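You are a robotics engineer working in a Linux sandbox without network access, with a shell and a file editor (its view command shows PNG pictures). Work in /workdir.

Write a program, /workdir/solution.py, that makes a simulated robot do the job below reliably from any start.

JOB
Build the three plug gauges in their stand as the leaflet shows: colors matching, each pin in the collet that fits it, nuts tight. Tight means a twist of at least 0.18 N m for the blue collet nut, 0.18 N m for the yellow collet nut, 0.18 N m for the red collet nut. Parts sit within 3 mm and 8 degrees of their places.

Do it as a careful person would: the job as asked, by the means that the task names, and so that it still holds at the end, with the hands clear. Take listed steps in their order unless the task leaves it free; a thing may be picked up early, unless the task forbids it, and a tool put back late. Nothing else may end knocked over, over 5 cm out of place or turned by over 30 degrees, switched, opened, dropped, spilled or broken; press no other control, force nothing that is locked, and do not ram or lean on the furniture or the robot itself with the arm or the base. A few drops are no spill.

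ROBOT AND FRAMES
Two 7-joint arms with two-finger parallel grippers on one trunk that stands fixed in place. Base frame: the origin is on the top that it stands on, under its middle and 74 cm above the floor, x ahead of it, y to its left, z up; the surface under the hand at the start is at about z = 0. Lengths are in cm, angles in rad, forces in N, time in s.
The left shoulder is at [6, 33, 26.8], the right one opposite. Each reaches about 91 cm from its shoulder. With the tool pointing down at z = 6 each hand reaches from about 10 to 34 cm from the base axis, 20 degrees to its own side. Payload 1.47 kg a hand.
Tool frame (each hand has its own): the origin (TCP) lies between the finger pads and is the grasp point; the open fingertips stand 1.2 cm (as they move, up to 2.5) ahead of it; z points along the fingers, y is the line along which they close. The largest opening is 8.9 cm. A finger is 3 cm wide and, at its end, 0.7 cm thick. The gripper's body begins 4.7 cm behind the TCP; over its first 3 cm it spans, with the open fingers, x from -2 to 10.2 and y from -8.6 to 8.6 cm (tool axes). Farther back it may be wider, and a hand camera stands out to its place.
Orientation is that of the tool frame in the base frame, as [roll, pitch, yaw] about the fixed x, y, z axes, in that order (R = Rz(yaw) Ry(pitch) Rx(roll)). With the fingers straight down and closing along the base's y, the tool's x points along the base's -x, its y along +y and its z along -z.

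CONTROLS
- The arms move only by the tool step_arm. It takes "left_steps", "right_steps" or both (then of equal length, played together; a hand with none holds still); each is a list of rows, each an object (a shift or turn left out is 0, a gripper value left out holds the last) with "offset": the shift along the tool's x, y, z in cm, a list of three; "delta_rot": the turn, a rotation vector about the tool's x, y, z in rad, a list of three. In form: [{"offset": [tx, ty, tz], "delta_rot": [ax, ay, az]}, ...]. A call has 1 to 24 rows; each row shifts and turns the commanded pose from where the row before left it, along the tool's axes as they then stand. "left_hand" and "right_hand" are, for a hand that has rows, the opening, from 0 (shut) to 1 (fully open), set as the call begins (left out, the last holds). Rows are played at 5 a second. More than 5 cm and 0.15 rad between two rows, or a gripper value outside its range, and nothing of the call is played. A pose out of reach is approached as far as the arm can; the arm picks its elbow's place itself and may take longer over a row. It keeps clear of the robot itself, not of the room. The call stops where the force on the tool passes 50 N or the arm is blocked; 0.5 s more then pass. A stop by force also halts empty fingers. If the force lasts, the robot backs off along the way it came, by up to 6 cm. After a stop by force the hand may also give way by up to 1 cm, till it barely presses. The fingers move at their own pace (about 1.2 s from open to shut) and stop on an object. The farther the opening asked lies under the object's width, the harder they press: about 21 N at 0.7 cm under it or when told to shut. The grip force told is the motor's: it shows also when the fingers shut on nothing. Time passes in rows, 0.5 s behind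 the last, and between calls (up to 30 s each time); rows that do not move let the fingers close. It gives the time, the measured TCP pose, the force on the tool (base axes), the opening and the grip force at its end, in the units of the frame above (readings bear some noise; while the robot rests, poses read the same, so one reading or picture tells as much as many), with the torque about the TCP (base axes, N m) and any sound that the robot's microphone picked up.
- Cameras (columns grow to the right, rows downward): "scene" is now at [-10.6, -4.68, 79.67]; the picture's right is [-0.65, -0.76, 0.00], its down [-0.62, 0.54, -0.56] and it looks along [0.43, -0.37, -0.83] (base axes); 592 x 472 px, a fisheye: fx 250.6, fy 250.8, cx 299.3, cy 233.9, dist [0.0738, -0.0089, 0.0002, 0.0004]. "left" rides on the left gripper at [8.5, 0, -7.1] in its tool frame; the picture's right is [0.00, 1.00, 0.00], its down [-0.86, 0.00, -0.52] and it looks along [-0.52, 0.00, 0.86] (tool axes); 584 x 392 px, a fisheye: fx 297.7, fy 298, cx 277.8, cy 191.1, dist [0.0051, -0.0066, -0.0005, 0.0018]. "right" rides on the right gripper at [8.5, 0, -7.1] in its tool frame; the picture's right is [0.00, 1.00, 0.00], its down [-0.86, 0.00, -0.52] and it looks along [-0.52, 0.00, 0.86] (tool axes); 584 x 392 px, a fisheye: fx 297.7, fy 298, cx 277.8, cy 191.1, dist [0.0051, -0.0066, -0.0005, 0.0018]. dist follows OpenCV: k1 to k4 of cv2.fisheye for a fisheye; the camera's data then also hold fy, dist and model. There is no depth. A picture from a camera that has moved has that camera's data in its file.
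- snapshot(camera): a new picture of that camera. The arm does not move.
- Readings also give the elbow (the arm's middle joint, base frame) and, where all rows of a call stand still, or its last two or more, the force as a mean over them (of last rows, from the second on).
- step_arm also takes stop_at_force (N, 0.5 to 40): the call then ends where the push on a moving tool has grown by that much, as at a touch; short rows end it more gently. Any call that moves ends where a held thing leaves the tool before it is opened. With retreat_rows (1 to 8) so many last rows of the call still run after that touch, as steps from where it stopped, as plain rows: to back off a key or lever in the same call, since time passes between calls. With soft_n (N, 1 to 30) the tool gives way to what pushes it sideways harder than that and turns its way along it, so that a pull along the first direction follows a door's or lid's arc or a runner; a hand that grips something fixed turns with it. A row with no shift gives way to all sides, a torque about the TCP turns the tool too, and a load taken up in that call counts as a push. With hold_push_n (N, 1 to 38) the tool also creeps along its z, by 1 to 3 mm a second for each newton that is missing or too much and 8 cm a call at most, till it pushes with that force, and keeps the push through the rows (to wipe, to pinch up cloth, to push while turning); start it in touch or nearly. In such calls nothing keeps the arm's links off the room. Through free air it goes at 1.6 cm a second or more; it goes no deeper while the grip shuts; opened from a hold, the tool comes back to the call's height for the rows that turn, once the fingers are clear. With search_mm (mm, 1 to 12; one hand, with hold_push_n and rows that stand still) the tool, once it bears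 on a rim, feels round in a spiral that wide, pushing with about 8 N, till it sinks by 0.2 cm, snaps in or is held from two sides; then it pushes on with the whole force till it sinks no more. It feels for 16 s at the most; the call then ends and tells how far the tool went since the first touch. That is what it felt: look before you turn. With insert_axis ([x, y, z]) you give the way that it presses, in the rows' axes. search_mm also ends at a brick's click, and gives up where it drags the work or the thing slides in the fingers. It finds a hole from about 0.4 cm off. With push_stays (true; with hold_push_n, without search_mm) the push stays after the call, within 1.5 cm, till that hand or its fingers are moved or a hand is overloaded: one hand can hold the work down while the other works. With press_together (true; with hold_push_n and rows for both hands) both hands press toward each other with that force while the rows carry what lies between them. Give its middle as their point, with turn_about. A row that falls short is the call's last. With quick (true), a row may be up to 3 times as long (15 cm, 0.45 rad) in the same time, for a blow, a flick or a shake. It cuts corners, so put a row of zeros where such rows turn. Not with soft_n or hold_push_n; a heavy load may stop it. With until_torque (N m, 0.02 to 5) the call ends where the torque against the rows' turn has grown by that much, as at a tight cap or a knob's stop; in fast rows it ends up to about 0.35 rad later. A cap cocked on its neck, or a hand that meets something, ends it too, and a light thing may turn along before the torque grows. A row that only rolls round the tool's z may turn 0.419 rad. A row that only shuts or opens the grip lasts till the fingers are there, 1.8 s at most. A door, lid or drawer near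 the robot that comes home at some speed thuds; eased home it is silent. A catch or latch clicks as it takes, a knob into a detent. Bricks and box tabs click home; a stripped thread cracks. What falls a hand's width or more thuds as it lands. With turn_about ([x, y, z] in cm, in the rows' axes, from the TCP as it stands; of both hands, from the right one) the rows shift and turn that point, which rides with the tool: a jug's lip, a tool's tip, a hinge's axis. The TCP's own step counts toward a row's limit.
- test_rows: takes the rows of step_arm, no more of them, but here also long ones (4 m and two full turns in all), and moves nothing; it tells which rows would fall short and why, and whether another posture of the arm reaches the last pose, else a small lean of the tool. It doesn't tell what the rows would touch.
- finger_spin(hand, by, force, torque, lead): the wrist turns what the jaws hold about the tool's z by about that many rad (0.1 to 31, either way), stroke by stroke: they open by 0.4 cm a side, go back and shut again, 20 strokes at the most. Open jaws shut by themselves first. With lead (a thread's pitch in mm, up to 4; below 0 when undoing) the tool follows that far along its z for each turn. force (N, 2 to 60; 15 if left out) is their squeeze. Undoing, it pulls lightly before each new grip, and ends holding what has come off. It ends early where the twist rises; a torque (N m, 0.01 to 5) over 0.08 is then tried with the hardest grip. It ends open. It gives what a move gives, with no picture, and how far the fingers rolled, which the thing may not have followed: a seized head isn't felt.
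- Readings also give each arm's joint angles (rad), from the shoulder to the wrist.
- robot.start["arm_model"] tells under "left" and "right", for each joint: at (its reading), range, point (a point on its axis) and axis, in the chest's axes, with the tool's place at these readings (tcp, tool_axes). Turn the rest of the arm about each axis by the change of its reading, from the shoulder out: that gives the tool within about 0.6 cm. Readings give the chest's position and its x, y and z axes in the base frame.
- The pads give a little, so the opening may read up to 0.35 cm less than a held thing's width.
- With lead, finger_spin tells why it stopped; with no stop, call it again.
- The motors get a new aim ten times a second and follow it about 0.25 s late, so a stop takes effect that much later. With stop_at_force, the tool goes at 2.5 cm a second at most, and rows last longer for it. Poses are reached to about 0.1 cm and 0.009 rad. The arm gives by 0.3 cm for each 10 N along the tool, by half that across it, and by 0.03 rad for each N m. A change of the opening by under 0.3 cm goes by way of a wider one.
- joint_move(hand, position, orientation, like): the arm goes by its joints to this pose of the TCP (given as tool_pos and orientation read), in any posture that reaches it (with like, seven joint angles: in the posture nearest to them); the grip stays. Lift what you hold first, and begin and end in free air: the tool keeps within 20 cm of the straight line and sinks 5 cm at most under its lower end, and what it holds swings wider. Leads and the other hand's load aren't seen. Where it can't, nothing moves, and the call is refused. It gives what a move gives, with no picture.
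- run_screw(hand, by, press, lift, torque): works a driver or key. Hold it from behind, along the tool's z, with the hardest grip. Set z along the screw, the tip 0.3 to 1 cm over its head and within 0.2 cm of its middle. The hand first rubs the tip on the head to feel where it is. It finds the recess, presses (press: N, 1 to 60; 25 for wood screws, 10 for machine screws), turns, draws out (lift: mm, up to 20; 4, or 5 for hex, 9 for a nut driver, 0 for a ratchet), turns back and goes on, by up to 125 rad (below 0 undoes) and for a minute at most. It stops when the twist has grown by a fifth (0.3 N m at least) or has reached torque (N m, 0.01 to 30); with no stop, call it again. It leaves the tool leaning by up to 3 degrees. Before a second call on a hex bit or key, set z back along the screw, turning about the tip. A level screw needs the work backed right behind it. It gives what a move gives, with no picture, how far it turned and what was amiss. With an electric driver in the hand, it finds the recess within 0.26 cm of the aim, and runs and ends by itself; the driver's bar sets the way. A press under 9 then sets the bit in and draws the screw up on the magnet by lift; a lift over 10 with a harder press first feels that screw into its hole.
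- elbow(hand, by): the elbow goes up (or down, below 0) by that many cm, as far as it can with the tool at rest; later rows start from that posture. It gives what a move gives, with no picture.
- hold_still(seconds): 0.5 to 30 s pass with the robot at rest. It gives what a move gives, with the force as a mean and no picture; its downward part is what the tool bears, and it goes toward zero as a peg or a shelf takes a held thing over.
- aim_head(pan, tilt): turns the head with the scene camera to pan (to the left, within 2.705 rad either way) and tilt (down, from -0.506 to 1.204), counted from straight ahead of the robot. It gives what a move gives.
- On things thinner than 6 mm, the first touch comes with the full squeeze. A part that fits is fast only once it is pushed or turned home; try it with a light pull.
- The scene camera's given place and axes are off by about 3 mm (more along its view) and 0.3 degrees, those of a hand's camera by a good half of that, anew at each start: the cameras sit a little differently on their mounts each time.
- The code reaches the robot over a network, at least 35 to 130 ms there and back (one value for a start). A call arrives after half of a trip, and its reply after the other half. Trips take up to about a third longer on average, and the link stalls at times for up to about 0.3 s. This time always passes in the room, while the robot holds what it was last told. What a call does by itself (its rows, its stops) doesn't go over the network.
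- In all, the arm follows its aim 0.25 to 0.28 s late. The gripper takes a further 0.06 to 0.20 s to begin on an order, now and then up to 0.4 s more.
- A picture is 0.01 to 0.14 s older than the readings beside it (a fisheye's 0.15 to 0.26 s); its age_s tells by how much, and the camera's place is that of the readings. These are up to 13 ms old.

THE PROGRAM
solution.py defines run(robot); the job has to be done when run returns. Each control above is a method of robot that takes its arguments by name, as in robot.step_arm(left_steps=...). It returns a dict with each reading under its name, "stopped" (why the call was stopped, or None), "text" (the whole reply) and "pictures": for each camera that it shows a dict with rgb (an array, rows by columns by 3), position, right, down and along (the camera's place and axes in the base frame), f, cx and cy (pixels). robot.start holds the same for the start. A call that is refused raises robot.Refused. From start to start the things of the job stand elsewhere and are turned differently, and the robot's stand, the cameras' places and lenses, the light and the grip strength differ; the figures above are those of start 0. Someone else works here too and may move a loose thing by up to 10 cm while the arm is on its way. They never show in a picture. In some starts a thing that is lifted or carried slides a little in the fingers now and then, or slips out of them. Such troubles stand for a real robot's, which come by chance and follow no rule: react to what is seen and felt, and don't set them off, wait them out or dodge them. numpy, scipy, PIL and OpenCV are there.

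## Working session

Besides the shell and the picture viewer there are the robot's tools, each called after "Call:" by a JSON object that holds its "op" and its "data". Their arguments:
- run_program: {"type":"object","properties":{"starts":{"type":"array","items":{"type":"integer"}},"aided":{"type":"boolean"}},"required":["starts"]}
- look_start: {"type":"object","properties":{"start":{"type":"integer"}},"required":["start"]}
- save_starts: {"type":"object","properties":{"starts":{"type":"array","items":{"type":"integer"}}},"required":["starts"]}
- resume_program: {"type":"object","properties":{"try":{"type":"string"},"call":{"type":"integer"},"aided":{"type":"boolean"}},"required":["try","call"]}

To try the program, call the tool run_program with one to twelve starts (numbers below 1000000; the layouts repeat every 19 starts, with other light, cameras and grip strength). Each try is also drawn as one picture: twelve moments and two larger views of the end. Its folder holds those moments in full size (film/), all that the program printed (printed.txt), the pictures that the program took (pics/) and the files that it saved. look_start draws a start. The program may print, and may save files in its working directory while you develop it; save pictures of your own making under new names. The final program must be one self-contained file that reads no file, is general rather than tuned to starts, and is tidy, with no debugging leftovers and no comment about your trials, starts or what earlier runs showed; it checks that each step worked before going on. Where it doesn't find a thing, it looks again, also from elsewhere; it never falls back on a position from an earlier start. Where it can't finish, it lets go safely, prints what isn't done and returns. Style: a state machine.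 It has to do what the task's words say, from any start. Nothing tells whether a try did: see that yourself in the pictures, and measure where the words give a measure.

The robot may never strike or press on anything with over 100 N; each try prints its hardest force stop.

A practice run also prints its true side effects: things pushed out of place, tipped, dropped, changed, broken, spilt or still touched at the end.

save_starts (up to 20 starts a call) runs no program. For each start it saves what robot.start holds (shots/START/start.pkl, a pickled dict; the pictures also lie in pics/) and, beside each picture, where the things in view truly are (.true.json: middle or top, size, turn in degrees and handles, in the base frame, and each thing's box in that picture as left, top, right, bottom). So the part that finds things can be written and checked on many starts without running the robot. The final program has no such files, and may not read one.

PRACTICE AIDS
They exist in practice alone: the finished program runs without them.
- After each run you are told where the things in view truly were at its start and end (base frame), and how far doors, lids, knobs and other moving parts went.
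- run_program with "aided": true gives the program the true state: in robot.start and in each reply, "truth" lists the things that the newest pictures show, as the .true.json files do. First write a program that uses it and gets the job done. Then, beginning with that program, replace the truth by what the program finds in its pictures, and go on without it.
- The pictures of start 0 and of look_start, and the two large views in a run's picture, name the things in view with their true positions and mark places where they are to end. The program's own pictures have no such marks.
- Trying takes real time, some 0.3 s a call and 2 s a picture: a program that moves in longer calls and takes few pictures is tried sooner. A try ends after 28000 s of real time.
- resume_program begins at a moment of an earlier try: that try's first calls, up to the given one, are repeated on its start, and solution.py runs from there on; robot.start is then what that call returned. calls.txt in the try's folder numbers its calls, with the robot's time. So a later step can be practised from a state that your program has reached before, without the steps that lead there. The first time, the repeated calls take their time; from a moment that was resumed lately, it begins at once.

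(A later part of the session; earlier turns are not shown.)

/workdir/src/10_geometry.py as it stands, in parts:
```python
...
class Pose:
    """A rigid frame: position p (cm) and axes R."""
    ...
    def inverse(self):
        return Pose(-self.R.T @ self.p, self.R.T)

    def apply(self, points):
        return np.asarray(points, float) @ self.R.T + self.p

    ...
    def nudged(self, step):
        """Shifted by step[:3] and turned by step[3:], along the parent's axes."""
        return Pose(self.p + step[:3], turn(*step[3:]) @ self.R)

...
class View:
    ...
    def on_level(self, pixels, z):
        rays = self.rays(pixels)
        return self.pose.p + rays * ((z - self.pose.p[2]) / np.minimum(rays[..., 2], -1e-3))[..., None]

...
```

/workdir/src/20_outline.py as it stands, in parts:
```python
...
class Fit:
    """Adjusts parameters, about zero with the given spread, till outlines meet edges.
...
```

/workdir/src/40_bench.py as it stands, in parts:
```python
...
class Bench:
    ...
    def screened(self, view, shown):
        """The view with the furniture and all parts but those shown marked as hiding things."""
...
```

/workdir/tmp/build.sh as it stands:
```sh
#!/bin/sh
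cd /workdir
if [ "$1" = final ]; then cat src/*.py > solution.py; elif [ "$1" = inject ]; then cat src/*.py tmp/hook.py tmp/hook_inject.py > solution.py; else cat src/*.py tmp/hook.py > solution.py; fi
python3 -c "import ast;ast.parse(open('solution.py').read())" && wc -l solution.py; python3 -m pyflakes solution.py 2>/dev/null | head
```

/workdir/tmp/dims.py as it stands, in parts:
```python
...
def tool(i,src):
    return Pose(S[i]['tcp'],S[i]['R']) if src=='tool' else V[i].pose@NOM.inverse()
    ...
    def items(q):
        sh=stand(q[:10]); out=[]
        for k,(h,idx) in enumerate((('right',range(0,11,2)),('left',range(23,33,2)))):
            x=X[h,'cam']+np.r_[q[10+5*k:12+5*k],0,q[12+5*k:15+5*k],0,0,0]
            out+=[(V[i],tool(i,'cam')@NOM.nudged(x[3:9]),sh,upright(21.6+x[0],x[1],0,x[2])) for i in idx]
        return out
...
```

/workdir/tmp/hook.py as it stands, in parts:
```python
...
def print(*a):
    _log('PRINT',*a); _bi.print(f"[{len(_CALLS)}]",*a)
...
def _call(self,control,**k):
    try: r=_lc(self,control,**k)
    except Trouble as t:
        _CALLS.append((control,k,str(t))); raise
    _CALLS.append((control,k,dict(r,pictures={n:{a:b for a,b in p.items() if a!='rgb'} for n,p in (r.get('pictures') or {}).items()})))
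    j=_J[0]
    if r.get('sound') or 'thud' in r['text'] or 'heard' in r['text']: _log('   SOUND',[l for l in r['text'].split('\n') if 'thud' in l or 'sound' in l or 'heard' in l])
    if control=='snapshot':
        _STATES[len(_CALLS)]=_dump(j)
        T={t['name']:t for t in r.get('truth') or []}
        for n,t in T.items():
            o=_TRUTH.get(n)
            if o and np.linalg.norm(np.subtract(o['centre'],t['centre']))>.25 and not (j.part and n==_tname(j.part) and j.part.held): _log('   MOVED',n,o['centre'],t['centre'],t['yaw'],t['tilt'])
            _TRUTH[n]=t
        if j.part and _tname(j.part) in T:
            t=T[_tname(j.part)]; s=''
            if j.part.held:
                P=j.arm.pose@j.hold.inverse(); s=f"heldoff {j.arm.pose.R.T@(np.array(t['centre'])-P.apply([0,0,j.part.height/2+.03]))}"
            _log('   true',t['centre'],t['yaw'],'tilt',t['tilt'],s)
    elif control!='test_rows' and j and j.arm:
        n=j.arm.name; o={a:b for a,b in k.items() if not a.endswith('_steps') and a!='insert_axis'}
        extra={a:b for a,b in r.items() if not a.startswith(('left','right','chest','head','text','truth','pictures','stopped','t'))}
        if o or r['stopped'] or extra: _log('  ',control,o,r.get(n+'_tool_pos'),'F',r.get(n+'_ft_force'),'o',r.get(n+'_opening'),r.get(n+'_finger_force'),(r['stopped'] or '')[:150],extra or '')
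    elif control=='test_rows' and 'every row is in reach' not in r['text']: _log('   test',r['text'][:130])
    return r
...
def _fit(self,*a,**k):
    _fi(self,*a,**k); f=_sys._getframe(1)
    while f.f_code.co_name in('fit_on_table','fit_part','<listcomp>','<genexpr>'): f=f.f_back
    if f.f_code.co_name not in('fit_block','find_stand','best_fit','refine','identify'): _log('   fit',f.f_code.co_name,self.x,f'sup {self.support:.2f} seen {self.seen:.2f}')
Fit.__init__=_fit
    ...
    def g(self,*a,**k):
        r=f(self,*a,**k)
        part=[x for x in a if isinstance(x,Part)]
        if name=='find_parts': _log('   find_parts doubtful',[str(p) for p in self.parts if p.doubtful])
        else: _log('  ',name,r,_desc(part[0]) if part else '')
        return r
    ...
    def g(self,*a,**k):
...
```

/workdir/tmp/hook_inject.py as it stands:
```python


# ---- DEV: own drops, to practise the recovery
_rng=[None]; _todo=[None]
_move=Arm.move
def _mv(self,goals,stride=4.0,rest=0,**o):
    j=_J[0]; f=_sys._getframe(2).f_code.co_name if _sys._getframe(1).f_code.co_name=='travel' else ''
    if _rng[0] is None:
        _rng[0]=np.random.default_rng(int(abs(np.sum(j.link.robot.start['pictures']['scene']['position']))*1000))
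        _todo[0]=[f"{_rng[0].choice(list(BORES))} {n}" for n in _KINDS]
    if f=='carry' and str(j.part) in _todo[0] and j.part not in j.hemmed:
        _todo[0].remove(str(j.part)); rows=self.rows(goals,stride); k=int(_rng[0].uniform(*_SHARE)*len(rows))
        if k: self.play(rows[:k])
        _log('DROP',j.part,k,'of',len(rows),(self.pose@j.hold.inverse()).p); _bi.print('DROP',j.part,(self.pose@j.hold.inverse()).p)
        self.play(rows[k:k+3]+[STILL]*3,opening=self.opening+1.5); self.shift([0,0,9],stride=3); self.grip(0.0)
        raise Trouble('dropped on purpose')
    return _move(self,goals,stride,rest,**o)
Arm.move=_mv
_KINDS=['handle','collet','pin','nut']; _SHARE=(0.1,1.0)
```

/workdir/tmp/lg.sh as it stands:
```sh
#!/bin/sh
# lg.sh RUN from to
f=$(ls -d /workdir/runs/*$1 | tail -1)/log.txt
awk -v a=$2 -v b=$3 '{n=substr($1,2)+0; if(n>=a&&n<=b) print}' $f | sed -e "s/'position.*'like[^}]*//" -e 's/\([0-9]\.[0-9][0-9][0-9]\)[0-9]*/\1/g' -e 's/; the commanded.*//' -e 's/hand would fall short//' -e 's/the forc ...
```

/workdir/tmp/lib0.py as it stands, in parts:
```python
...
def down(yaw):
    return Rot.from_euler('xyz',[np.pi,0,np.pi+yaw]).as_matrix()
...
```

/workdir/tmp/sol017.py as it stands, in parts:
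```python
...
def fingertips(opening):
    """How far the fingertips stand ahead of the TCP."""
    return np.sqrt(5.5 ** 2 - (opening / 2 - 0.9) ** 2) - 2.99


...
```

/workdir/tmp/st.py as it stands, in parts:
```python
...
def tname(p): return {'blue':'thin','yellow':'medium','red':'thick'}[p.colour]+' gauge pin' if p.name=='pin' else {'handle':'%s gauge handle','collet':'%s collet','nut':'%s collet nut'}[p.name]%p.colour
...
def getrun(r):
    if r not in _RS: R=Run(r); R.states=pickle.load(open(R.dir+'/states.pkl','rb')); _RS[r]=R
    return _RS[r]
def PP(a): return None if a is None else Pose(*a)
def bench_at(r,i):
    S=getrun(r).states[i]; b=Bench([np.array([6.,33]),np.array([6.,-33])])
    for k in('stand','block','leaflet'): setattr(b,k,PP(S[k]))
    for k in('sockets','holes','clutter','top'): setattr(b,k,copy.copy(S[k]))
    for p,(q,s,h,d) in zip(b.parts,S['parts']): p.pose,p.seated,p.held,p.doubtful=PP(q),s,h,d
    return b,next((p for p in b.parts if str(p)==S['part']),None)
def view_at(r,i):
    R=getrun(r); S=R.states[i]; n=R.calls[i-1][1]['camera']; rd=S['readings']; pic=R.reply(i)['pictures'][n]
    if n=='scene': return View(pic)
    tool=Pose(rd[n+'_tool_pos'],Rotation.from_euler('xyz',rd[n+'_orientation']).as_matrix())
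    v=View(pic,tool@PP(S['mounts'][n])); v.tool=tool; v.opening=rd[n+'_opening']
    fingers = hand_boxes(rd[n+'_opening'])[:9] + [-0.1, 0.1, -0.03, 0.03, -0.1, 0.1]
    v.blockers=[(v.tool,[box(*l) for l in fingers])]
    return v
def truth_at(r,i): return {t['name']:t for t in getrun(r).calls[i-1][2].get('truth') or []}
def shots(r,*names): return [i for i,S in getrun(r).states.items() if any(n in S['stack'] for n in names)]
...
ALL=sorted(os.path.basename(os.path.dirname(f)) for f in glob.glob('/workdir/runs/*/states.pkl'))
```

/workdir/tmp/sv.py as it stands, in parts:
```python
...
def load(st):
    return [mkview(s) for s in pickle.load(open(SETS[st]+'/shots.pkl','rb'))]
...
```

View /workdir/tmp/a.png

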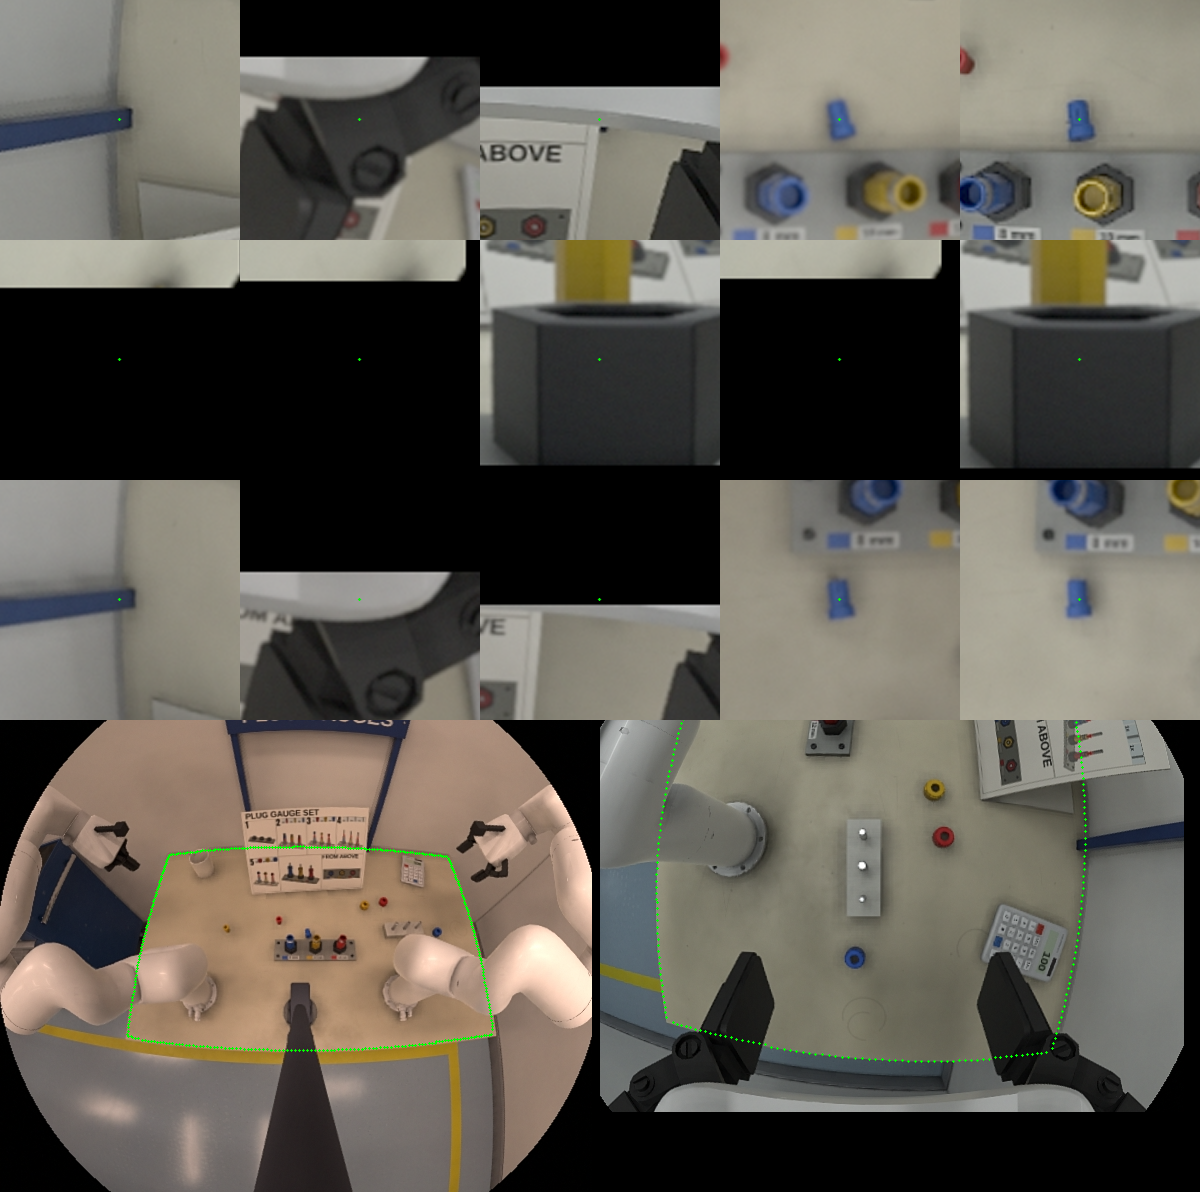

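```bash
cd /workdir; sed -i "s/if not a.startswith(('left','right','chest','head','text','truth','pictures','stopped','t'))/if not a.startswith(('left','right','chest','head','text','truth','pictures','stop','t'))/" tmp/hook.py; F='find_parts\|aim_head\|hold_still\|joint_move\|_hand.: 1.0\|find_block\|step_arm {} .*stops so'; tmp/lg.sh 018_start60 120 300 | grep -v "$F" | cut -c1-170 | head -50;  python3 - <<'E'
exec(open('/workdir/tmp/st.py').read())
v=view_at('018_start63',261)
print(v.on_level(np.array([[497,300],[499,380],[505,465],[480,205]]),-74))
E
```

```text
[121]    step_arm {'right_hand': 0.674} [33.48, 10.23, 16.94] F [0.6, -0.6, -0.1] o 5.97 0.2  
[123]    true [33.7, 5.1, 1.2] -163.0 tilt 90 
[123]    fit rated [-0.04  0.06  0.06  0.01 -0.02 -0.05] sup 0.86 seen 1.00
[123]    fit rated [-0.19  0.29  0.07  0.02 -0.02 -0.04] sup 0.50 seen 1.00
[123]    fit rated [ 0.08  0.06  0.06  0.01 -0.02  0.13] sup 0.86 seen 1.00
[123]    fit rated [-0.13  0.    0.07  0.01 -0.03  0.13] sup 0.49 seen 1.00
[123]    fit rated [ 0.08  0.06  0.06  0.02 -0.02 -0.22] sup 0.81 seen 1.00
[123]    fit rated [-0.11  0.15 -0.01  0.    0.02 -0.06] sup 0.20 seen 1.00
[123]    fit rated [ 0.03 -0.06 -0.78  0.18  0.05  0.01] sup 0.82 seen 1.00
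[123]    fit rated [ 0.2  -0.22 -0.02 -0.05 -0.03  0.02] sup 0.21 seen 1.00
[123]    fit rated [ 0.05  0.08 -0.56 -0.12 -0.01 -0.02] sup 0.65 seen 1.00
[123]    fit rated [ 0.03  0.08 -0.23  0.03  0.02  0.02] sup 0.28 seen 1.00
[123]    fit rated [ 0.03 -0.06 -0.78  0.18  0.05  0.01] sup 0.83 seen 1.00
[123]    fit rated [ 0.19 -0.22 -0.03 -0.05 -0.03  0.02] sup 0.21 seen 1.00
[123]    fit rated [ 0.05  0.08 -0.56 -0.12 -0.01 -0.02] sup 0.65 seen 1.00
[123]    fit rated [ 0.03  0.09 -0.23  0.03  0.02  0.02] sup 0.28 seen 1.00
[123]    identify True [33.68  5.06  1.19] yaw -73 tilt 90
[123] APPROACH blue handle right t=187.5
[125]    plan right [33.68  5.06  1.67] yaw -2.84 lean 0.00 hold [0.   0.48 4.1 ] 0.56 cpu 1.6
[127]    true [33.7, 5.1, 1.2] -163.0 tilt 90 
[127]    refine 0.860 [33.67  5.07  1.19] yaw -72 tilt 90
[130]    true [33.7, 5.1, 1.2] -163.0 tilt 90 
[130]    refine 0.783 [33.64  5.07  1.19] yaw -72 tilt 90
[130] GRASP blue handle right t=199.5
[132]    step_arm {'stop_at_force': 6} [33.65, 5.06, 1.6] F [-0.1, -0.1, -0.4] o 8.88 0.1  
[133]    step_arm {'right_hand': 0.0} [33.63, 5.01, 1.6] F [0.7, 0.2, 0.8] o 8.21 27.3  
[135] CARRY blue handle right t=207.6
[137]    true [33.8, 5.2, 4.6] -163.0 tilt 90 heldoff [ 0.07 -0.04 -0.03]
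[137]    fit measure_hold [-0.03  0.   -0.02  0.  ] sup 0.65 seen 0.88
[137]    best measure_hold [-0.11 -0.06  0.08  0.06] sup 0.61
[137]    hold [0.01 0.42 4.1 ] lean 0.556
[137] SET_DOWN blue handle right t=208.6
[141]    step_arm {'stop_at_force': 3} [24.03, 19.77, 2.08] F [-0.4, 0.4, -0.5] o 8.21 27.3 stopped in row 12 (right hand): TOUCH
[145] EXAMINE blue handle right t=224.5
[150]    step_arm {'left_hand': 0.674} [28.89, 20.02, 16.93] F [-0.4, 0.8, 0.5] o 5.98 0.1  
[152]    MOVED blue gauge handle [33.8, 5.2, 4.6] [24.4, 19.6, 1.2] -30.0 90
[152]    true [24.4, 19.6, 1.2] -30.0 tilt 90 
[154]    step_arm {'left_hand': 0.674} [19.79, 17.49, 16.95] F [-0.5, 0.0, -0.7] o 5.98 0.0  
[156]    true [24.4, 19.6, 1.2] -30.0 tilt 90 
[158]    step_arm {'left_hand': 0.674} [25.12, 22.1, 17.09] F [-0.5, 0.0, -1.0] o 5.98 0.1  
[159]    step_arm {'left_hand': 0.674} [23.92, 24.91, 16.94] F [0.1, -0.3, 0.5] o 5.98 0.1  
[161]    true [24.4, 19.6, 1.2] -30.0 tilt 90 
[161]    fit rated [-0.03 -0.19 -0.06  0.01  0.02 -0.  ] sup 0.83 seen 1.00
[161]    fit rated [ 0.07  0.09 -0.08 -0.02  0.04 -0.01] sup 0.57 seen 1.00
[161]    fit rated [ 0.14 -0.05 -0.08  0.01  0.04  0.17] sup 0.43 seen 1.00
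[161]    fit rated [-0.15 -0.13 -0.06  0.02  0.02  0.17] sup 0.83 seen 1.00
[161]    fit rated [-0.18  0.03 -0.07 -0.    0.04 -0.17] sup 0.45 seen 1.00
[161]    fit rated [-0.03 -0.01 -0.06  0.01  0.03 -0.18] sup 0.83 seen 1.00
[161]    fit rated [ 0.03  0.07 -0.77 -0.15  0.1   0.  ] sup 0.76 seen 1.00
[161]    fit rated [ 0.   -0.04 -0.13  0.06 -0.05 -0.01] sup 0.21 seen 1.00
[[  -1.445 -140.788  -74.   ]
 [ -57.535 -135.929  -74.   ]
 [-125.434 -145.051  -74.   ]
 [  73.903 -144.853  -74.   ]]
```

```bash
cd /workdir; sed -i "s/'best_fit','refine','identify')/'best_fit','refine','identify','rated')/" tmp/hook.py; sed -i 's/| cut -c1/| grep -v "fit rated\\|find_parts\\|aim_head\\|hold_still\\|joint_move\\|_hand.: 1.0\\|find_block\\|step_arm {} .*stops so" | cut -c1/' tmp/lg.sh; tmp/lg.sh 018_start60 161 300 | head -42;  python3 - <<'E'
exec(open('/workdir/tmp/st.py').read())
R=getrun('018_start60')
for i in range(176,190):
    c,k,r=R.calls[i-1]
    print(i,c,len(k.get('left_steps',[])),r.get('left_tool_pos'),r.get('left_orientation'),r.get('left_ft_force'),r.get('left_elbow'))
E
```

```text
[161]    true [24.4, 19.6, 1.2] -30.0 tilt 90 
[161]    identify True [24.37 19.61  1.19] yaw 60 tilt 90
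[161] APPROACH blue handle left t=253.3
[164]    step_arm {'left_hand': 0.511} [25.23, 22.05, 15.34] F [-0.7, -0.3, 0.2] o 4.47 0.0  
[165]    step_arm {'left_hand': 0.511} [25.41, 21.44, 14.93] F [-0.4, -0.1, -0.2] o 4.47 0.0  
[165]    plan left [25.36 21.31  2.9 ] yaw 1.04 lean 0.25 hold [-0.    1.71  6.06] -1.32 cpu 1.8
[167]    true [24.4, 19.6, 1.2] -30.0 tilt 90 
[167]    refine 0.907 [24.36 19.62  1.19] yaw 60 tilt 90
[170]    true [24.4, 19.6, 1.2] -30.0 tilt 90 
[170]    refine 0.675 [24.35 19.56  1.19] yaw 60 tilt 90
[170] GRASP blue handle left t=269.6
[172]    step_arm {'stop_at_force': 6} [25.28, 21.19, 2.77] F [0.5, 1.1, 0.0] o 4.47 0.1  
[175]    step_arm {'left_hand': 0.0} [25.27, 21.28, 2.88] F [0.1, 0.1, -0.1] o 2.76 28.1  
[177] CARRY blue handle left t=280.1
[179]    true [24.4, 19.7, 4.5] -30.0 tilt 91 heldoff [-0.06 -0.    0.02]
[179]    fit measure_hold [ 0.07  0.   -0.08 -0.01] sup 0.86 seen 0.87
[179]    hold [-0.    1.57  6.11] lean -1.314
[181] INSERT blue handle left t=288.1
[183]    true [21.6, 2.9, 9.4] -90.0 tilt 1 heldoff [-0.04  0.04  0.11]
[183]    fit measure_hold [0.   0.   0.02 0.  ] sup 0.80 seen 0.87
[183]    hold [-0.    1.59  6.12] lean -1.318
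[183]    fit aim [0.03 0.01] sup 0.74 seen 0.78
[186]    step_arm {'stop_at_force': 4} [20.14, 3.78, 9.59] F [0.1, -0.4, -0.1] o 2.76 28.2 stopped in row 6 (left hand): TOUCH
[187]    step_arm {'hold_push_n': 6, 'search_mm': 3} [20.2, 3.72, 8.41] F [7.7, -1.2, 5.9] o 2.76 27.2 stopped in row 3 (left hand): the force on the tool passed its limi
[188]    step_arm {'left_hand': 0.512} [20.14, 3.73, 8.09] F [0.3, -0.2, 0.9] o 4.55 0.0  {'stops so far': '1, the hardest at 50 N'}
[191] PRESS blue handle left t=304.0
[193]    step_arm {'left_hand': 0.0} [21.5, 3.12, 16.64] F [0.4, 0.2, -0.8] o 0.0 22.0  {'stops so far': '1, the hardest at 50 N'}
[194]    step_arm {'left_hand': 0.0} [21.49, 3.12, 16.62] F [0.1, -0.2, 0.4] o 0.0 22.7  {'stops so far': '1, the hardest at 50 N'}
[197]    step_arm {'stop_at_force': 4} [21.46, 2.95, 11.83] F [-0.2, 0.3, 0.4] o 0.0 21.9 stopped in row 13 (left hand): TOUCH
[198]    step_arm {'hold_push_n': 7} [21.52, 2.85, 11.81] F [-2.3, 1.0, 7.6] o 0.0 22.4  {'stops so far': '1, the hardest at 50 N'}
[199] APPROACH yellow handle left t=319.0
[202]    step_arm {'left_hand': 0.469} [31.02, -1.65, 18.2] F [-0.4, -0.7, -0.4] o 4.23 0.1  {'stops so far': '1, the hardest at 50 N'}
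[202]    plan left [31.   -1.68  6.2 ] yaw -0.00 lean 0.00 hold [0.  0.  6.2] 0.00 cpu 0.5
[204]    MOVED blue gauge handle [21.6, 2.9, 9.4] [21.5, 3.0, 5.3] -90.0 0
[204]    true [31.0, -1.4, 4.1] -98.0 tilt 0 
[204]    refine 0.827 [31.   -1.39  4.1 ] yaw -8 tilt 0
[207]    true [31.0, -1.4, 4.1] -98.0 tilt 0 
[207]    refine 0.902 [31.03 -1.36  4.1 ] yaw -10 tilt 0
[210]    step_arm {'left_hand': 0.469} [30.99, -1.48, 17.87] F [-0.2, 0.2, 0.3] o 4.23 0.1  {'stops so far': '1, the hardest at 50 N'}
[211]    step_arm {'left_hand': 0.469} [30.91, -1.48, 18.07] F [0.1, 0.7, 0.3] o 4.23 0.1  {'stops so far': '1, the hardest at 50 N'}
[211]    plan left [31.03 -1.36  6.2 ] yaw 2.97 lean 0.00 hold [0.  0.  6.2] 0.00 cpu 0.2
[213]    true [31.0, -1.4, 4.1] -98.0 tilt 0 
176 step_arm 1 [25.27, 21.28, 2.88] [-3.138, -0.246, -2.096] [-0.1, -0.1, 0.1] [1.21, 33.08, 56.23]
177 step_arm 7 [25.36, 21.32, 6.21] [-3.14, -0.257, -2.096] [0.3, 0.0, -1.4] [-3.73, 34.0, 54.9]
178 step_arm 2 [25.34, 21.33, 6.19] [-3.14, -0.257, -2.096] [-0.1, -0.4, -0.8] [-3.73, 34.0, 54.9]
179 snapshot 0 None None None None
180 test_rows 8 None None None None
181 step_arm 24 [20.12, 3.68, 11.38] [3.13, 1.307, 2.606] [-1.1, -0.7, -0.8] [4.05, 31.71, 56.33]
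182 step_arm 2 [20.13, 3.69, 11.38] [3.127, 1.307, 2.606] [-0.3, -0.5, -1.7] [4.05, 31.71, 56.33]
183 snapshot 0 None None None None
184 step_arm 3 [20.18, 3.82, 10.24] [3.14, 1.318, 2.617] [-0.2, -0.2, -1.2] [4.52, 28.58, 56.52]
185 step_arm 2 [20.11, 3.82, 10.37] [3.14, 1.32, 2.617] [0.2, -0.6, -1.2] [4.55, 29.26, 56.15]
186 step_arm 7 [20.14, 3.78, 9.59] [3.142, 1.318, 2.62] [0.1, -0.4, -0.1] [4.97, 27.32, 56.06]
187 step_arm 3 [20.2, 3.72, 8.41] [-3.133, 1.297, 2.628] [7.7, -1.2, 5.9] [5.31, 25.89, 55.65]
188 step_arm 3 [20.14, 3.73, 8.09] [-3.135, 1.295, 2.622] [0.3, -0.2, 0.9] [5.71, 25.25, 55.57]
189 step_arm 1 [20.14, 3.73, 8.09] [-3.137, 1.295, 2.621] [0.3, -0.2, 0.0] [5.71, 25.25, 55.57]
```

```bash
cd /workdir; W=200 tmp/lg.sh 018_start60 1178 1505 | grep -v "true\|step_arm {'._*.*0.674" | awk '{k=$3 $4; gsub(/[0-9,]+/,"",k)} /   test /{match($0,/\(row [0-9]+: [^;]*/); t=$3" "substr($0,RSTART,RLENGTH); gsub(/[0-9]+/,"",t); c[t]++; next} {for(x in c) print "      ",c[x],"x",x; delete c; print}' | head -60
```

```text
[1178] PRINT carry (red nut): dropped on purpose
[1178] RECOVER red nut right t=1774.1
[1179] SURVEY red nut right t=1775.0
[1185]    MOVED red collet nut [30.0, -11.4, 4.5] [11.4, -24.8, 1.6] -180.0 90
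[1237] EXAMINE red nut right t=1854.7
[1241]    identify True [ 11.63 -24.81   1.99] yaw 104 tilt 115
[1241] APPROACH red nut right t=1862.3
       8 x right (row : the arm would meet the robot's body
       12 x left (row : the arm would meet the other arm
[1264]    plan left [ 11.19 -23.33   1.26] yaw -2.90 lean 3.11 hold [ 0.07 -0.02  2.82] -0.02 cpu 1.7
[1264] PRINT make_room (red nut): no arm can take it
[1264] RECOVER red nut left t=1869.2
[1265] SURVEY red nut left t=1873.2
[1320] EXAMINE red nut left t=1947.6
[1328]    identify True [ 11.43 -24.78   1.58] yaw 89 tilt 90
[1328] APPROACH red nut right t=1961.6
       1 x right (row : the arm would meet the robot's body
[1332]    step_arm {'right_hand': 0.556} [11.54, -23.73, 14.81] F [1.1, 0.2, 0.7] o 4.99 0.0  {'stops so far': '10, the hardest at 50 N'}
[1332]    plan right [ 11.45 -23.86   3.  ] yaw -1.58 lean -0.50 hold [0.   1.42 2.03] 1.07 cpu 0.7
[1334]    refine 0.778 [ 11.42 -24.85   1.58] yaw 90 tilt 90
[1337]    refine 0.777 [ 11.45 -24.93   1.58] yaw 90 tilt 90
[1337] GRASP red nut right t=1972.1
[1343]    step_arm {'stop_at_force': 6} [11.43, -23.83, 7.88] F [-0.1, -0.1, 0.8] o 4.99 0.0  {'stops so far': '10, the hardest at 50 N'}
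[1344] PRINT grasp (red nut): the right arm did not get there (out of reach)
[1344] RECOVER red nut right t=1978.2
[1345] SURVEY red nut right t=1980.5
[1403] EXAMINE red nut right t=2064.7
[1407]    identify True [ 11.65 -24.81   1.98] yaw 105 tilt 115
[1407] APPROACH red nut right t=2072.1
       8 x right (row : the arm would meet the robot's body
       12 x left (row : the arm would meet the other arm
[1430]    plan left [ 11.29 -23.43   2.89] yaw -1.32 lean -0.93 hold [0.   1.42 2.03] 1.07 cpu 2.0
[1430] PRINT make_room (red nut): no arm can take it
[1430] RECOVER red nut left t=2079.3
[1431] SURVEY red nut left t=2083.3
[1486] EXAMINE red nut left t=2158.3
[1494]    identify True [ 11.47 -24.8    1.58] yaw 89 tilt 90
[1494] APPROACH red nut right t=2172.1
       1 x right (row : the arm would meet the robot's body
[1498]    step_arm {'right_hand': 0.556} [11.38, -23.95, 14.74] F [0.1, 1.2, -0.6] o 5.01 0.1  {'stops so far': '10, the hardest at 50 N'}
[1498]    plan right [ 11.48 -23.87   3.  ] yaw -1.58 lean -0.50 hold [0.   1.42 2.03] 1.07 cpu 1.0
[1500]    refine 0.768 [ 11.43 -24.88   1.58] yaw 91 tilt 90
[1501] PRINT approach (red nut): the right arm did not get there (out of reach)
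[1501] RECOVER red nut right t=2181.9
[1502] SURVEY red nut right t=2184.2
```

```bash
cd /workdir; tmp/lg.sh 018_start67 348 700 | grep "identify\|plan \|SET_DOWN\|hold \|stop_at_force': 3" | head -24; echo; tmp/lg.sh 018_start59 455 500 | head -28; echo; tmp/lg.sh 018_start69 1010 1050 | head -24
```

```text
[384]    identify True [22.43 10.17  1.44] yaw 0 tilt 180
[388]    plan right [22.43 10.17  2.68] yaw -1.30 lean 0.00 hold [ 0.   -0.    0.19] -3.14 cpu 6.8
[403]    fit measure_hold [ 0.05 -0.01 -0.06  0.04] sup 0.79 seen 0.80
[403]    hold [-0.    0.03  0.2 ] lean 3.104
[403] SET_DOWN yellow collet right t=561.1
[406]    step_arm {'stop_at_force': 3} [24.05, 20.01, 2.78] F [-0.1, 0.0, 0.5] o 2.02 27.6 stopped in row 12 (right hand): TOUCH
[426]    identify True [24.09 19.97  1.44] yaw 0 tilt 180
[432]    plan right [24.09 19.97  2.68] yaw 0.01 lean 0.00 hold [0.   0.   0.19] -3.14 cpu 8.2
[445]    fit measure_hold [ 0.05 -0.01 -0.04  0.02] sup 0.67 seen 0.82
[445]    best measure_hold [ 0.06 -0.01 -0.06 -0.01] sup 0.72
[445]    hold [0.   0.01 0.24] lean 3.126
[445] SET_DOWN yellow collet right t=645.8
[448]    step_arm {'stop_at_force': 3} [24.07, 20.08, 2.67] F [0.1, 1.0, 0.8] o 2.02 28.4  
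[467]    identify True [24.04 20.06  1.44] yaw -1 tilt 180
[472]    plan right [24.04 20.06  2.68] yaw -0.01 lean 0.00 hold [0.   0.   0.19] -3.14 cpu 12.8
[484]    fit measure_hold [ 0.05 -0.01 -0.05  0.03] sup 0.80 seen 0.81
[484]    hold [0.04 0.01 0.19] lean 3.109
[484] SET_DOWN yellow collet right t=727.4
[487]    step_arm {'stop_at_force': 3} [23.97, 19.98, 2.75] F [0.1, 0.1, 0.7] o 2.02 28.4 stopped in row 12 (right hand): TOUCH
[506]    identify True [24.01 20.    1.44] yaw -4 tilt 180
[512]    plan right [24.01 20.    2.68] yaw -0.06 lean 0.00 hold [0.   0.   0.19] -3.14 cpu 13.6
[524]    fit measure_hold [ 0.05 -0.01 -0.06  0.04] sup 0.84 seen 0.90
[524]    hold [-0.02  0.01  0.35] lean 3.106
[524] SET_DOWN yellow collet right t=813.2

[455]    true [30.6, -41.0, 3.7] -79.0 tilt 0 
[455] GRASP yellow pin right t=603.2
[457]    step_arm {'stop_at_force': 6} [30.55, -41.01, 7.48] F [-1.0, -0.2, 0.3] o 2.8 0.1  
[458]    step_arm {'right_hand': 0.0} [30.54, -41.03, 7.47] F [-0.2, -0.1, 0.5] o 1.02 28.1  
[460] CARRY yellow pin right t=611.0
[462]    true [30.7, -41.0, 5.9] -76.0 tilt 0 heldoff [-0.03 -0.03  1.14]
[462]    fit measure_hold [-0.03  0.02 -0.04  0.01] sup 0.77 seen 0.58
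[462]    hold [0.01 0.03 6.93] lean -0.008
[464] INSERT yellow pin right t=616.2
[466]    true [26.4, -14.9, 13.6] -11.0 tilt 1 heldoff [-0.06 -0.07  1.28]
[466]    fit measure_hold [0.01 0.01 0.01 0.01] sup 0.73 seen 0.60
[466]    hold [0.01 0.04 6.94] lean -0.016
[466]    fit aim [-0.   -0.03] sup 0.87 seen 0.63
[469]    step_arm {'stop_at_force': 4} [26.52, -14.95, 17.51] F [1.2, -0.5, -0.8] o 0.97 28.4 stopped in row 4 (right hand): TOUCH
[470]    step_arm {'hold_push_n': 6, 'search_mm': 3} [26.66, -15.19, 15.18] F [0.0, 0.4, 2.7] o 0.97 27.6  
[471]    step_arm {'stop_at_force': 4} [26.64, -15.22, 15.18] F [0.9, 0.9, 1.6] o 0.97 28.2 stopped in row 3 (right hand): TOUCH
[472]    step_arm {'hold_push_n': 6, 'search_mm': 5} [26.88, -14.66, 14.96] F [-2.6, -1.4, 6.9] o 0.97 28.3  
[473]    step_arm {'stop_at_force': 4} [26.9, -14.71, 14.99] F [-0.5, -0.2, 0.1] o 0.97 27.8 stopped in row 2 (right hand): TOUCH
[474]    step_arm {'hold_push_n': 7} [26.98, -14.67, 14.96] F [-1.2, -2.3, 7.5] o 0.97 28.0  
[474] PRINT insert (yellow pin): it stays 0.8 cm too high
[474] RECOVER yellow pin right t=660.2
[475] CARRY yellow pin right t=661.6
[477]    true [26.7, -14.7, 13.5] -7.0 tilt 3 heldoff [-0.15  0.02  0.84]
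[477]    fit measure_hold [0.05 0.08 0.05 0.01] sup 0.60 seen 0.73
[477]    best measure_hold [-0.01  0.08  1.   -0.04] sup 0.74
[477]    hold [-0.1   0.09  7.95] lean 0.022
[479] INSERT yellow pin right t=668.0
[481]    true [26.6, -15.1, 15.1] 158.0 tilt 1 heldoff [-0.11 -0.04 -0.23]

[1010]    step_arm {'right_hand': 0.434} [24.39, -46.72, 15.74] F [-0.3, -0.6, 0.2] o 3.89 0.1  
[1011]    step_arm {'right_hand': 0.434} [24.18, -46.97, 14.89] F [-0.3, 0.2, -0.7] o 3.89 0.1  
[1011]    plan right [ 23.88 -47.05   2.92] yaw 1.58 lean 0.25 hold [0.   1.81 2.8 ] -1.20 cpu 2.5
[1013]    true [23.9, -48.2, 0.9] 174.0 tilt 83 
[1013]    refine 0.913 [ 23.92 -48.19   0.96] yaw 91 tilt 83
[1016]    true [23.9, -48.2, 0.9] 174.0 tilt 83 
[1016]    refine 0.819 [ 23.95 -48.2    0.96] yaw 91 tilt 83
[1016] GRASP red collet right t=1528.7
[1019]    step_arm {'stop_at_force': 6} [23.72, -47.12, 2.76] F [0.5, -0.1, -0.3] o 3.83 0.0  
[1025]    step_arm {'right_hand': 0.0} [23.86, -47.1, 2.99] F [1.2, 0.4, -0.3] o 1.98 28.1  
[1027] CARRY red collet right t=1543.3
[1029]    true [24.0, -48.1, 4.0] 174.0 tilt 83 heldoff [ 0.03 -0.05 -0.  ]
[1029]    fit measure_hold [-0.01 -0.03  0.01  0.01] sup 0.76 seen 0.79
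[1029]    hold [0.03 1.9  2.76] lean -1.208
[1032] INSERT red collet right t=1552.2
[1034]    true [26.1, -11.7, 13.1] 173.0 tilt 67 heldoff [-1.09  0.06  0.96]
[1034]    fit measure_hold [-0.03 -0.    0.    0.01] sup 0.26 seen 0.81
[1034]    best measure_hold [ 1.73 -0.09 -0.08  0.05] sup 0.32
[1034] PRINT insert (red collet): it does not sit in the fingers as it should
[1034] RECOVER red collet right t=1553.2
[1035] SET_DOWN red collet right t=1554.9
[1039]    step_arm {'stop_at_force': 3} [23.53, -48.85, 4.82] F [-0.4, 0.5, 0.1] o 2.01 27.7 stopped in row 7 (right hand): TOUCH
[1040]    step_arm {'right_hand': 0.428} [23.53, -48.85, 4.82] F [-0.3, 0.5, -0.4] o 3.76 0.1  
[1043] EXAMINE red collet right t=1570.6
```

```bash
cd /workdir
cat > tmp/t35.py <<'E'
exec(open('/workdir/tmp/st.py').read())
rng=np.random.default_rng(0); out=[]
runs=ALL[int(sys.argv[1])::2]
for r in runs:
    for i in shots(r,'measure_hold'):
        b,part=bench_at(r,i); t=truth_at(r,i).get(tname(part)); pic=view_at(r,i)
        if not t or pic.opening<.4: continue
        hold=PP(getrun(r).states[i]['hold']); P=pic.tool@hold.inverse()
        off=np.array(t['centre'])-P.apply([0,0,part.height/2+.03])
        view=b.screened(pic,[part]); pads=Pose([0,0,fingertips(pic.opening)-.5]); down=-view.tool.R[2]
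        for fake in (0,rng.uniform(.3,1.5)):
            inside=pads.inverse()@Pose(-down*fake)@hold.inverse()
            held=lambda x: pads.nudged([x[0],x[1],x[2],0,x[3],0])@inside
            arrange=lambda x:[(view,view.pose,part.shape,view.tool@held(x))]
            fits=[Fit(arrange,[.1,.05,.1,.02],(3,2,2))]+[Fit(arrange,[0.15+abs(down[0]),.05,.15+abs(down[2]),.08],(4,3,2,2),[*down*s,0]) for s in np.arange(.2,2.1,.3)]
            out.append((r,i,str(part),fake,off,[(f.support,f.seen,np.array(t['centre'])-(view.tool@held(f.x)).apply([0,0,part.height/2+.03]),f.x) for f in fits]))
pickle.dump(out,open(f'/workdir/tmp/hold{sys.argv[1]}.pkl','wb'))
E
(OMP_NUM_THREADS=1 python3 tmp/t35.py 0 & OMP_NUM_THREADS=1 python3 tmp/t35.py 1; wait); cat > tmp/t36.py <<'E'
import pickle,numpy as np,collections
np.set_printoptions(precision=2,suppress=True,linewidth=200)
D=pickle.load(open('/workdir/tmp/hold0.pkl','rb'))+pickle.load(open('/workdir/tmp/hold1.pkl','rb'))
print('natural',[(d[0][-2:],d[1],d[2],round(-d[4][2],2)) for d in D if d[3]==0 and np.linalg.norm(d[4])>.3])
for thr,mar in ((.7,.1),(2,.1),(2,.06),(2,.03)):
    res=collections.defaultdict(list)
    for r,i,p,fake,off,F in D:
        f=F[0]; g=max(F[1:],key=lambda a:a[0])
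        if f[0]<thr and g[0]>f[0]+mar: f=g
        res[p.split()[1],fake>0].append(np.linalg.norm(f[2]))
    print(thr,mar,{k:(len(v),int(np.sum(np.array(v)>.3))) for k,v in sorted(res.items())})
n=0
for r,i,p,fake,off,F in D:
    f=F[0]; g=max(F[1:],key=lambda a:a[0]); c=g if g[0]>f[0]+.06 else f
    if np.linalg.norm(c[2])>.3 and n<25: n+=1; print(r,i,p,round(fake,1),off,[(round(a[0],2),round(float(a[2][2]),1)) for a in F])
E
python3 tmp/t36.py
```

```text
natural [('39', 911, 'red nut', np.float64(0.54)), ('39', 914, 'red nut', np.float64(0.5)), ('39', 917, 'red nut', np.float64(0.56)), ('39', 922, 'red nut', np.float64(0.17)), ('49', 309, 'blue pin', np.float64(0.57)), ('49', 314, 'blue pin', np.float64(0.45)), ('54', 206, 'red handle', np.float64(0.34)), ('54', 274, 'yellow collet', np.float64(-0.37)), ('69', 1034, 'red collet', np.float64(-0.67)), ('46', 161, 'red handle', np.float64(1.13)), ('59', 462, 'yellow pin', np.float64(1.15)), ('59', 466, 'yellow pin', np.float64(1.28)), ('59', 477, 'yellow pin', np.float64(0.83))]
0.7 0.1 {('collet', False): (101, 2), ('collet', True): (101, 3), ('handle', False): (97, 0), ('handle', True): (97, 0), ('nut', False): (89, 4), ('nut', True): (89, 5), ('pin', False): (87, 4), ('pin', True): (87, 21)}
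2 0.1 {('collet', False): (101, 2), ('collet', True): (101, 3), ('handle', False): (97, 0), ('handle', True): (97, 0), ('nut', False): (89, 4), ('nut', True): (89, 5), ('pin', False): (87, 2), ('pin', True): (87, 13)}
2 0.06 {('collet', False): (101, 2), ('collet', True): (101, 3), ('handle', False): (97, 0), ('handle', True): (97, 0), ('nut', False): (89, 4), ('nut', True): (89, 5), ('pin', False): (87, 3), ('pin', True): (87, 10)}
2 0.03 {('collet', False): (101, 3), ('collet', True): (101, 3), ('handle', False): (97, 0), ('handle', True): (97, 0), ('nut', False): (89, 4), ('nut', True): (89, 5), ('pin', False): (87, 5), ('pin', True): (87, 10)}
016_start47 301 blue pin 1.3 [0.03 0.03 0.02] [(0.53, -1.3), (0.52, -1.0), (0.59, -0.6), (0.58, -0.3), (0.6, -0.2), (0.68, 0.0), (0.68, 0.4), (0.61, 0.6)]
016_start47 332 yellow pin 1.2 [ 0.03 -0.    0.06] [(0.35, -1.1), (0.35, -0.9), (0.31, -0.5), (0.44, -0.3), (0.62, 0.1), (0.62, 0.1), (0.49, 0.7), (0.62, 0.9)]
017_start39 911 red nut 0 [-0.81 -0.02 -0.54] [(0.19, -0.5), (0.26, -0.3), (0.19, 0.1), (0.23, 0.3), (0.18, 0.6), (0.19, 0.9), (0.2, 1.0), (0.18, 1.1)]
017_start39 911 red nut 1.0 [-0.81 -0.02 -0.54] [(0.09, -1.5), (0.12, -1.3), (0.1, -1.0), (0.14, -0.7), (0.22, -0.3), (0.21, -0.1), (0.33, 0.2), (0.19, 0.5)]
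017_start39 914 red nut 0 [-0.83 -0.   -0.5 ] [(0.19, -0.4), (0.19, -0.3), (0.3, 0.2), (0.24, 0.3), (0.24, 0.6), (0.26, 1.0), (0.25, 1.1), (0.27, 1.1)]
017_start39 914 red nut 0.4 [-0.83 -0.   -0.5 ] [(0.08, -0.8), (0.11, -0.7), (0.21, -0.4), (0.23, -0.1), (0.29, 0.5), (0.22, 0.6), (0.29, 0.8), (0.29, 1.0)]
017_start39 917 red nut 0 [-0.79  0.03 -0.56] [(0.18, -0.5), (0.18, -0.4), (0.25, 0.2), (0.3, 0.3), (0.14, 0.6), (0.18, 0.9), (0.15, 1.0), (0.12, 1.1)]
017_start39 917 red nut 1.3 [-0.79  0.03 -0.56] [(0.11, -1.9), (0.12, -1.5), (0.1, -1.4), (0.07, -1.0), (0.12, -0.9), (0.23, -0.5), (0.21, -0.1), (0.24, 0.2)]
017_start39 922 red nut 0 [ 0.31 -0.23 -0.17] [(0.47, -0.2), (0.37, -0.4), (0.36, -0.2), (0.3, -0.1), (0.33, 0.1), (0.46, 0.6), (0.26, 0.8), (0.35, 0.9)]
017_start39 922 red nut 1.2 [ 0.31 -0.23 -0.17] [(0.43, -1.5), (0.26, -1.5), (0.25, -0.7), (0.29, -0.3), (0.29, -0.3), (0.28, -0.3), (0.33, -0.3), (0.35, -0.2)]
017_start49 309 blue pin 0 [-0.05 -0.07 -0.57] [(0.76, -0.5), (0.77, -0.4), (0.86, -0.0), (0.8, 0.0), (0.87, 0.6), (0.87, 0.7), (0.82, 0.9), (0.86, 1.2)]
017_start49 309 blue pin 0.5 [-0.05 -0.07 -0.57] [(0.66, -1.1), (0.73, -0.9), (0.79, -0.6), (0.76, -0.4), (0.86, -0.0), (0.84, 0.3), (0.87, 0.6), (0.85, 0.8)]
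017_start54 274 yellow collet 0 [-0.05  0.    0.37] [(0.39, 0.4), (0.49, 0.4), (0.22, 1.0), (0.19, 1.3), (0.24, 1.5), (0.15, 1.8), (0.22, 1.9), (0.15, 2.4)]
017_start54 350 blue pin 0.3 [-0.   -0.01 -0.03] [(0.68, -0.3), (0.78, 0.0), (0.78, 0.0), (0.82, 0.5), (0.72, 0.6), (0.7, 1.0), (0.73, 1.2), (0.7, 1.3)]
018_start62 349 blue collet 1.3 [ 0.06 -0.01  0.02] [(0.21, -1.3), (0.4, -0.2), (0.88, -0.3), (0.88, -0.3), (0.88, -0.3), (0.88, -0.3), (0.88, -0.3), (0.88, -0.3)]
018_start69 979 red collet 1.3 [ 0.06 -0.04  0.08] [(0.16, -1.2), (0.2, -1.0), (0.19, -1.0), (0.28, -0.4), (0.43, -0.3), (0.48, -0.3), (0.12, 0.3), (0.15, 0.7)]
018_start69 1034 red collet 0 [-0.38  1.24  0.67] [(0.26, 0.6), (0.22, 0.7), (0.2, 1.1), (0.11, 1.3), (0.17, 1.7), (0.32, 2.3), (0.18, 2.4), (0.18, 2.4)]
018_start69 1034 red collet 0.5 [-0.38  1.24  0.67] [(0.21, 0.2), (0.21, 0.1), (0.28, 0.7), (0.28, 1.1), (0.13, 1.1), (0.14, 1.7), (0.17, 1.8), (0.25, 2.2)]
017_start46 305 blue pin 1.4 [-0.   -0.02  0.02] [(0.52, -1.3), (0.6, -1.1), (0.54, -0.7), (0.74, -0.5), (0.82, -0.2), (0.85, 0.0), (0.86, 0.4), (0.84, 0.5)]
017_start46 488 red nut 0.6 [0.05 0.   0.08] [(0.17, -0.5), (0.43, -0.0), (0.56, -0.1), (0.52, 0.3), (0.22, 0.6), (0.1, 0.9), (0.16, 1.1), (0.09, 1.7)]
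018_start59 434 blue pin 0 [0.02 0.05 0.02] [(0.82, 0.0), (0.84, 0.0), (0.91, 0.5), (0.71, 0.6), (0.64, 1.1), (0.65, 1.3), (0.65, 1.4), (0.66, 1.5)]
018_start59 434 blue pin 1.4 [0.02 0.05 0.02] [(0.58, -1.4), (0.59, -1.1), (0.62, -0.8), (0.6, -0.6), (0.71, -0.3), (0.84, 0.0), (0.83, 0.4), (0.84, 0.4)]
018_start59 462 yellow pin 0 [ 0.02  0.04 -1.15] [(0.77, -1.2), (0.73, -1.1), (0.76, -0.7), (0.74, -0.2), (0.85, -0.0), (0.84, -0.0), (0.9, 0.8), (0.9, 0.8)]
018_start59 466 yellow pin 1.2 [-0.07  0.08 -1.28] [(0.56, -2.5), (0.62, -2.3), (0.65, -2.0), (0.65, -1.6), (0.71, -1.2), (0.75, -1.0), (0.76, -0.6), (0.8, -0.4)]
018_start61 469 red pin 1.4 [ 0.02 -0.04 -0.01] [(0.56, -1.4), (0.63, -1.0), (0.65, -0.7), (0.82, -0.4), (0.73, -0.3), (0.81, 0.0), (0.76, 0.1), (0.64, 0.5)]
```

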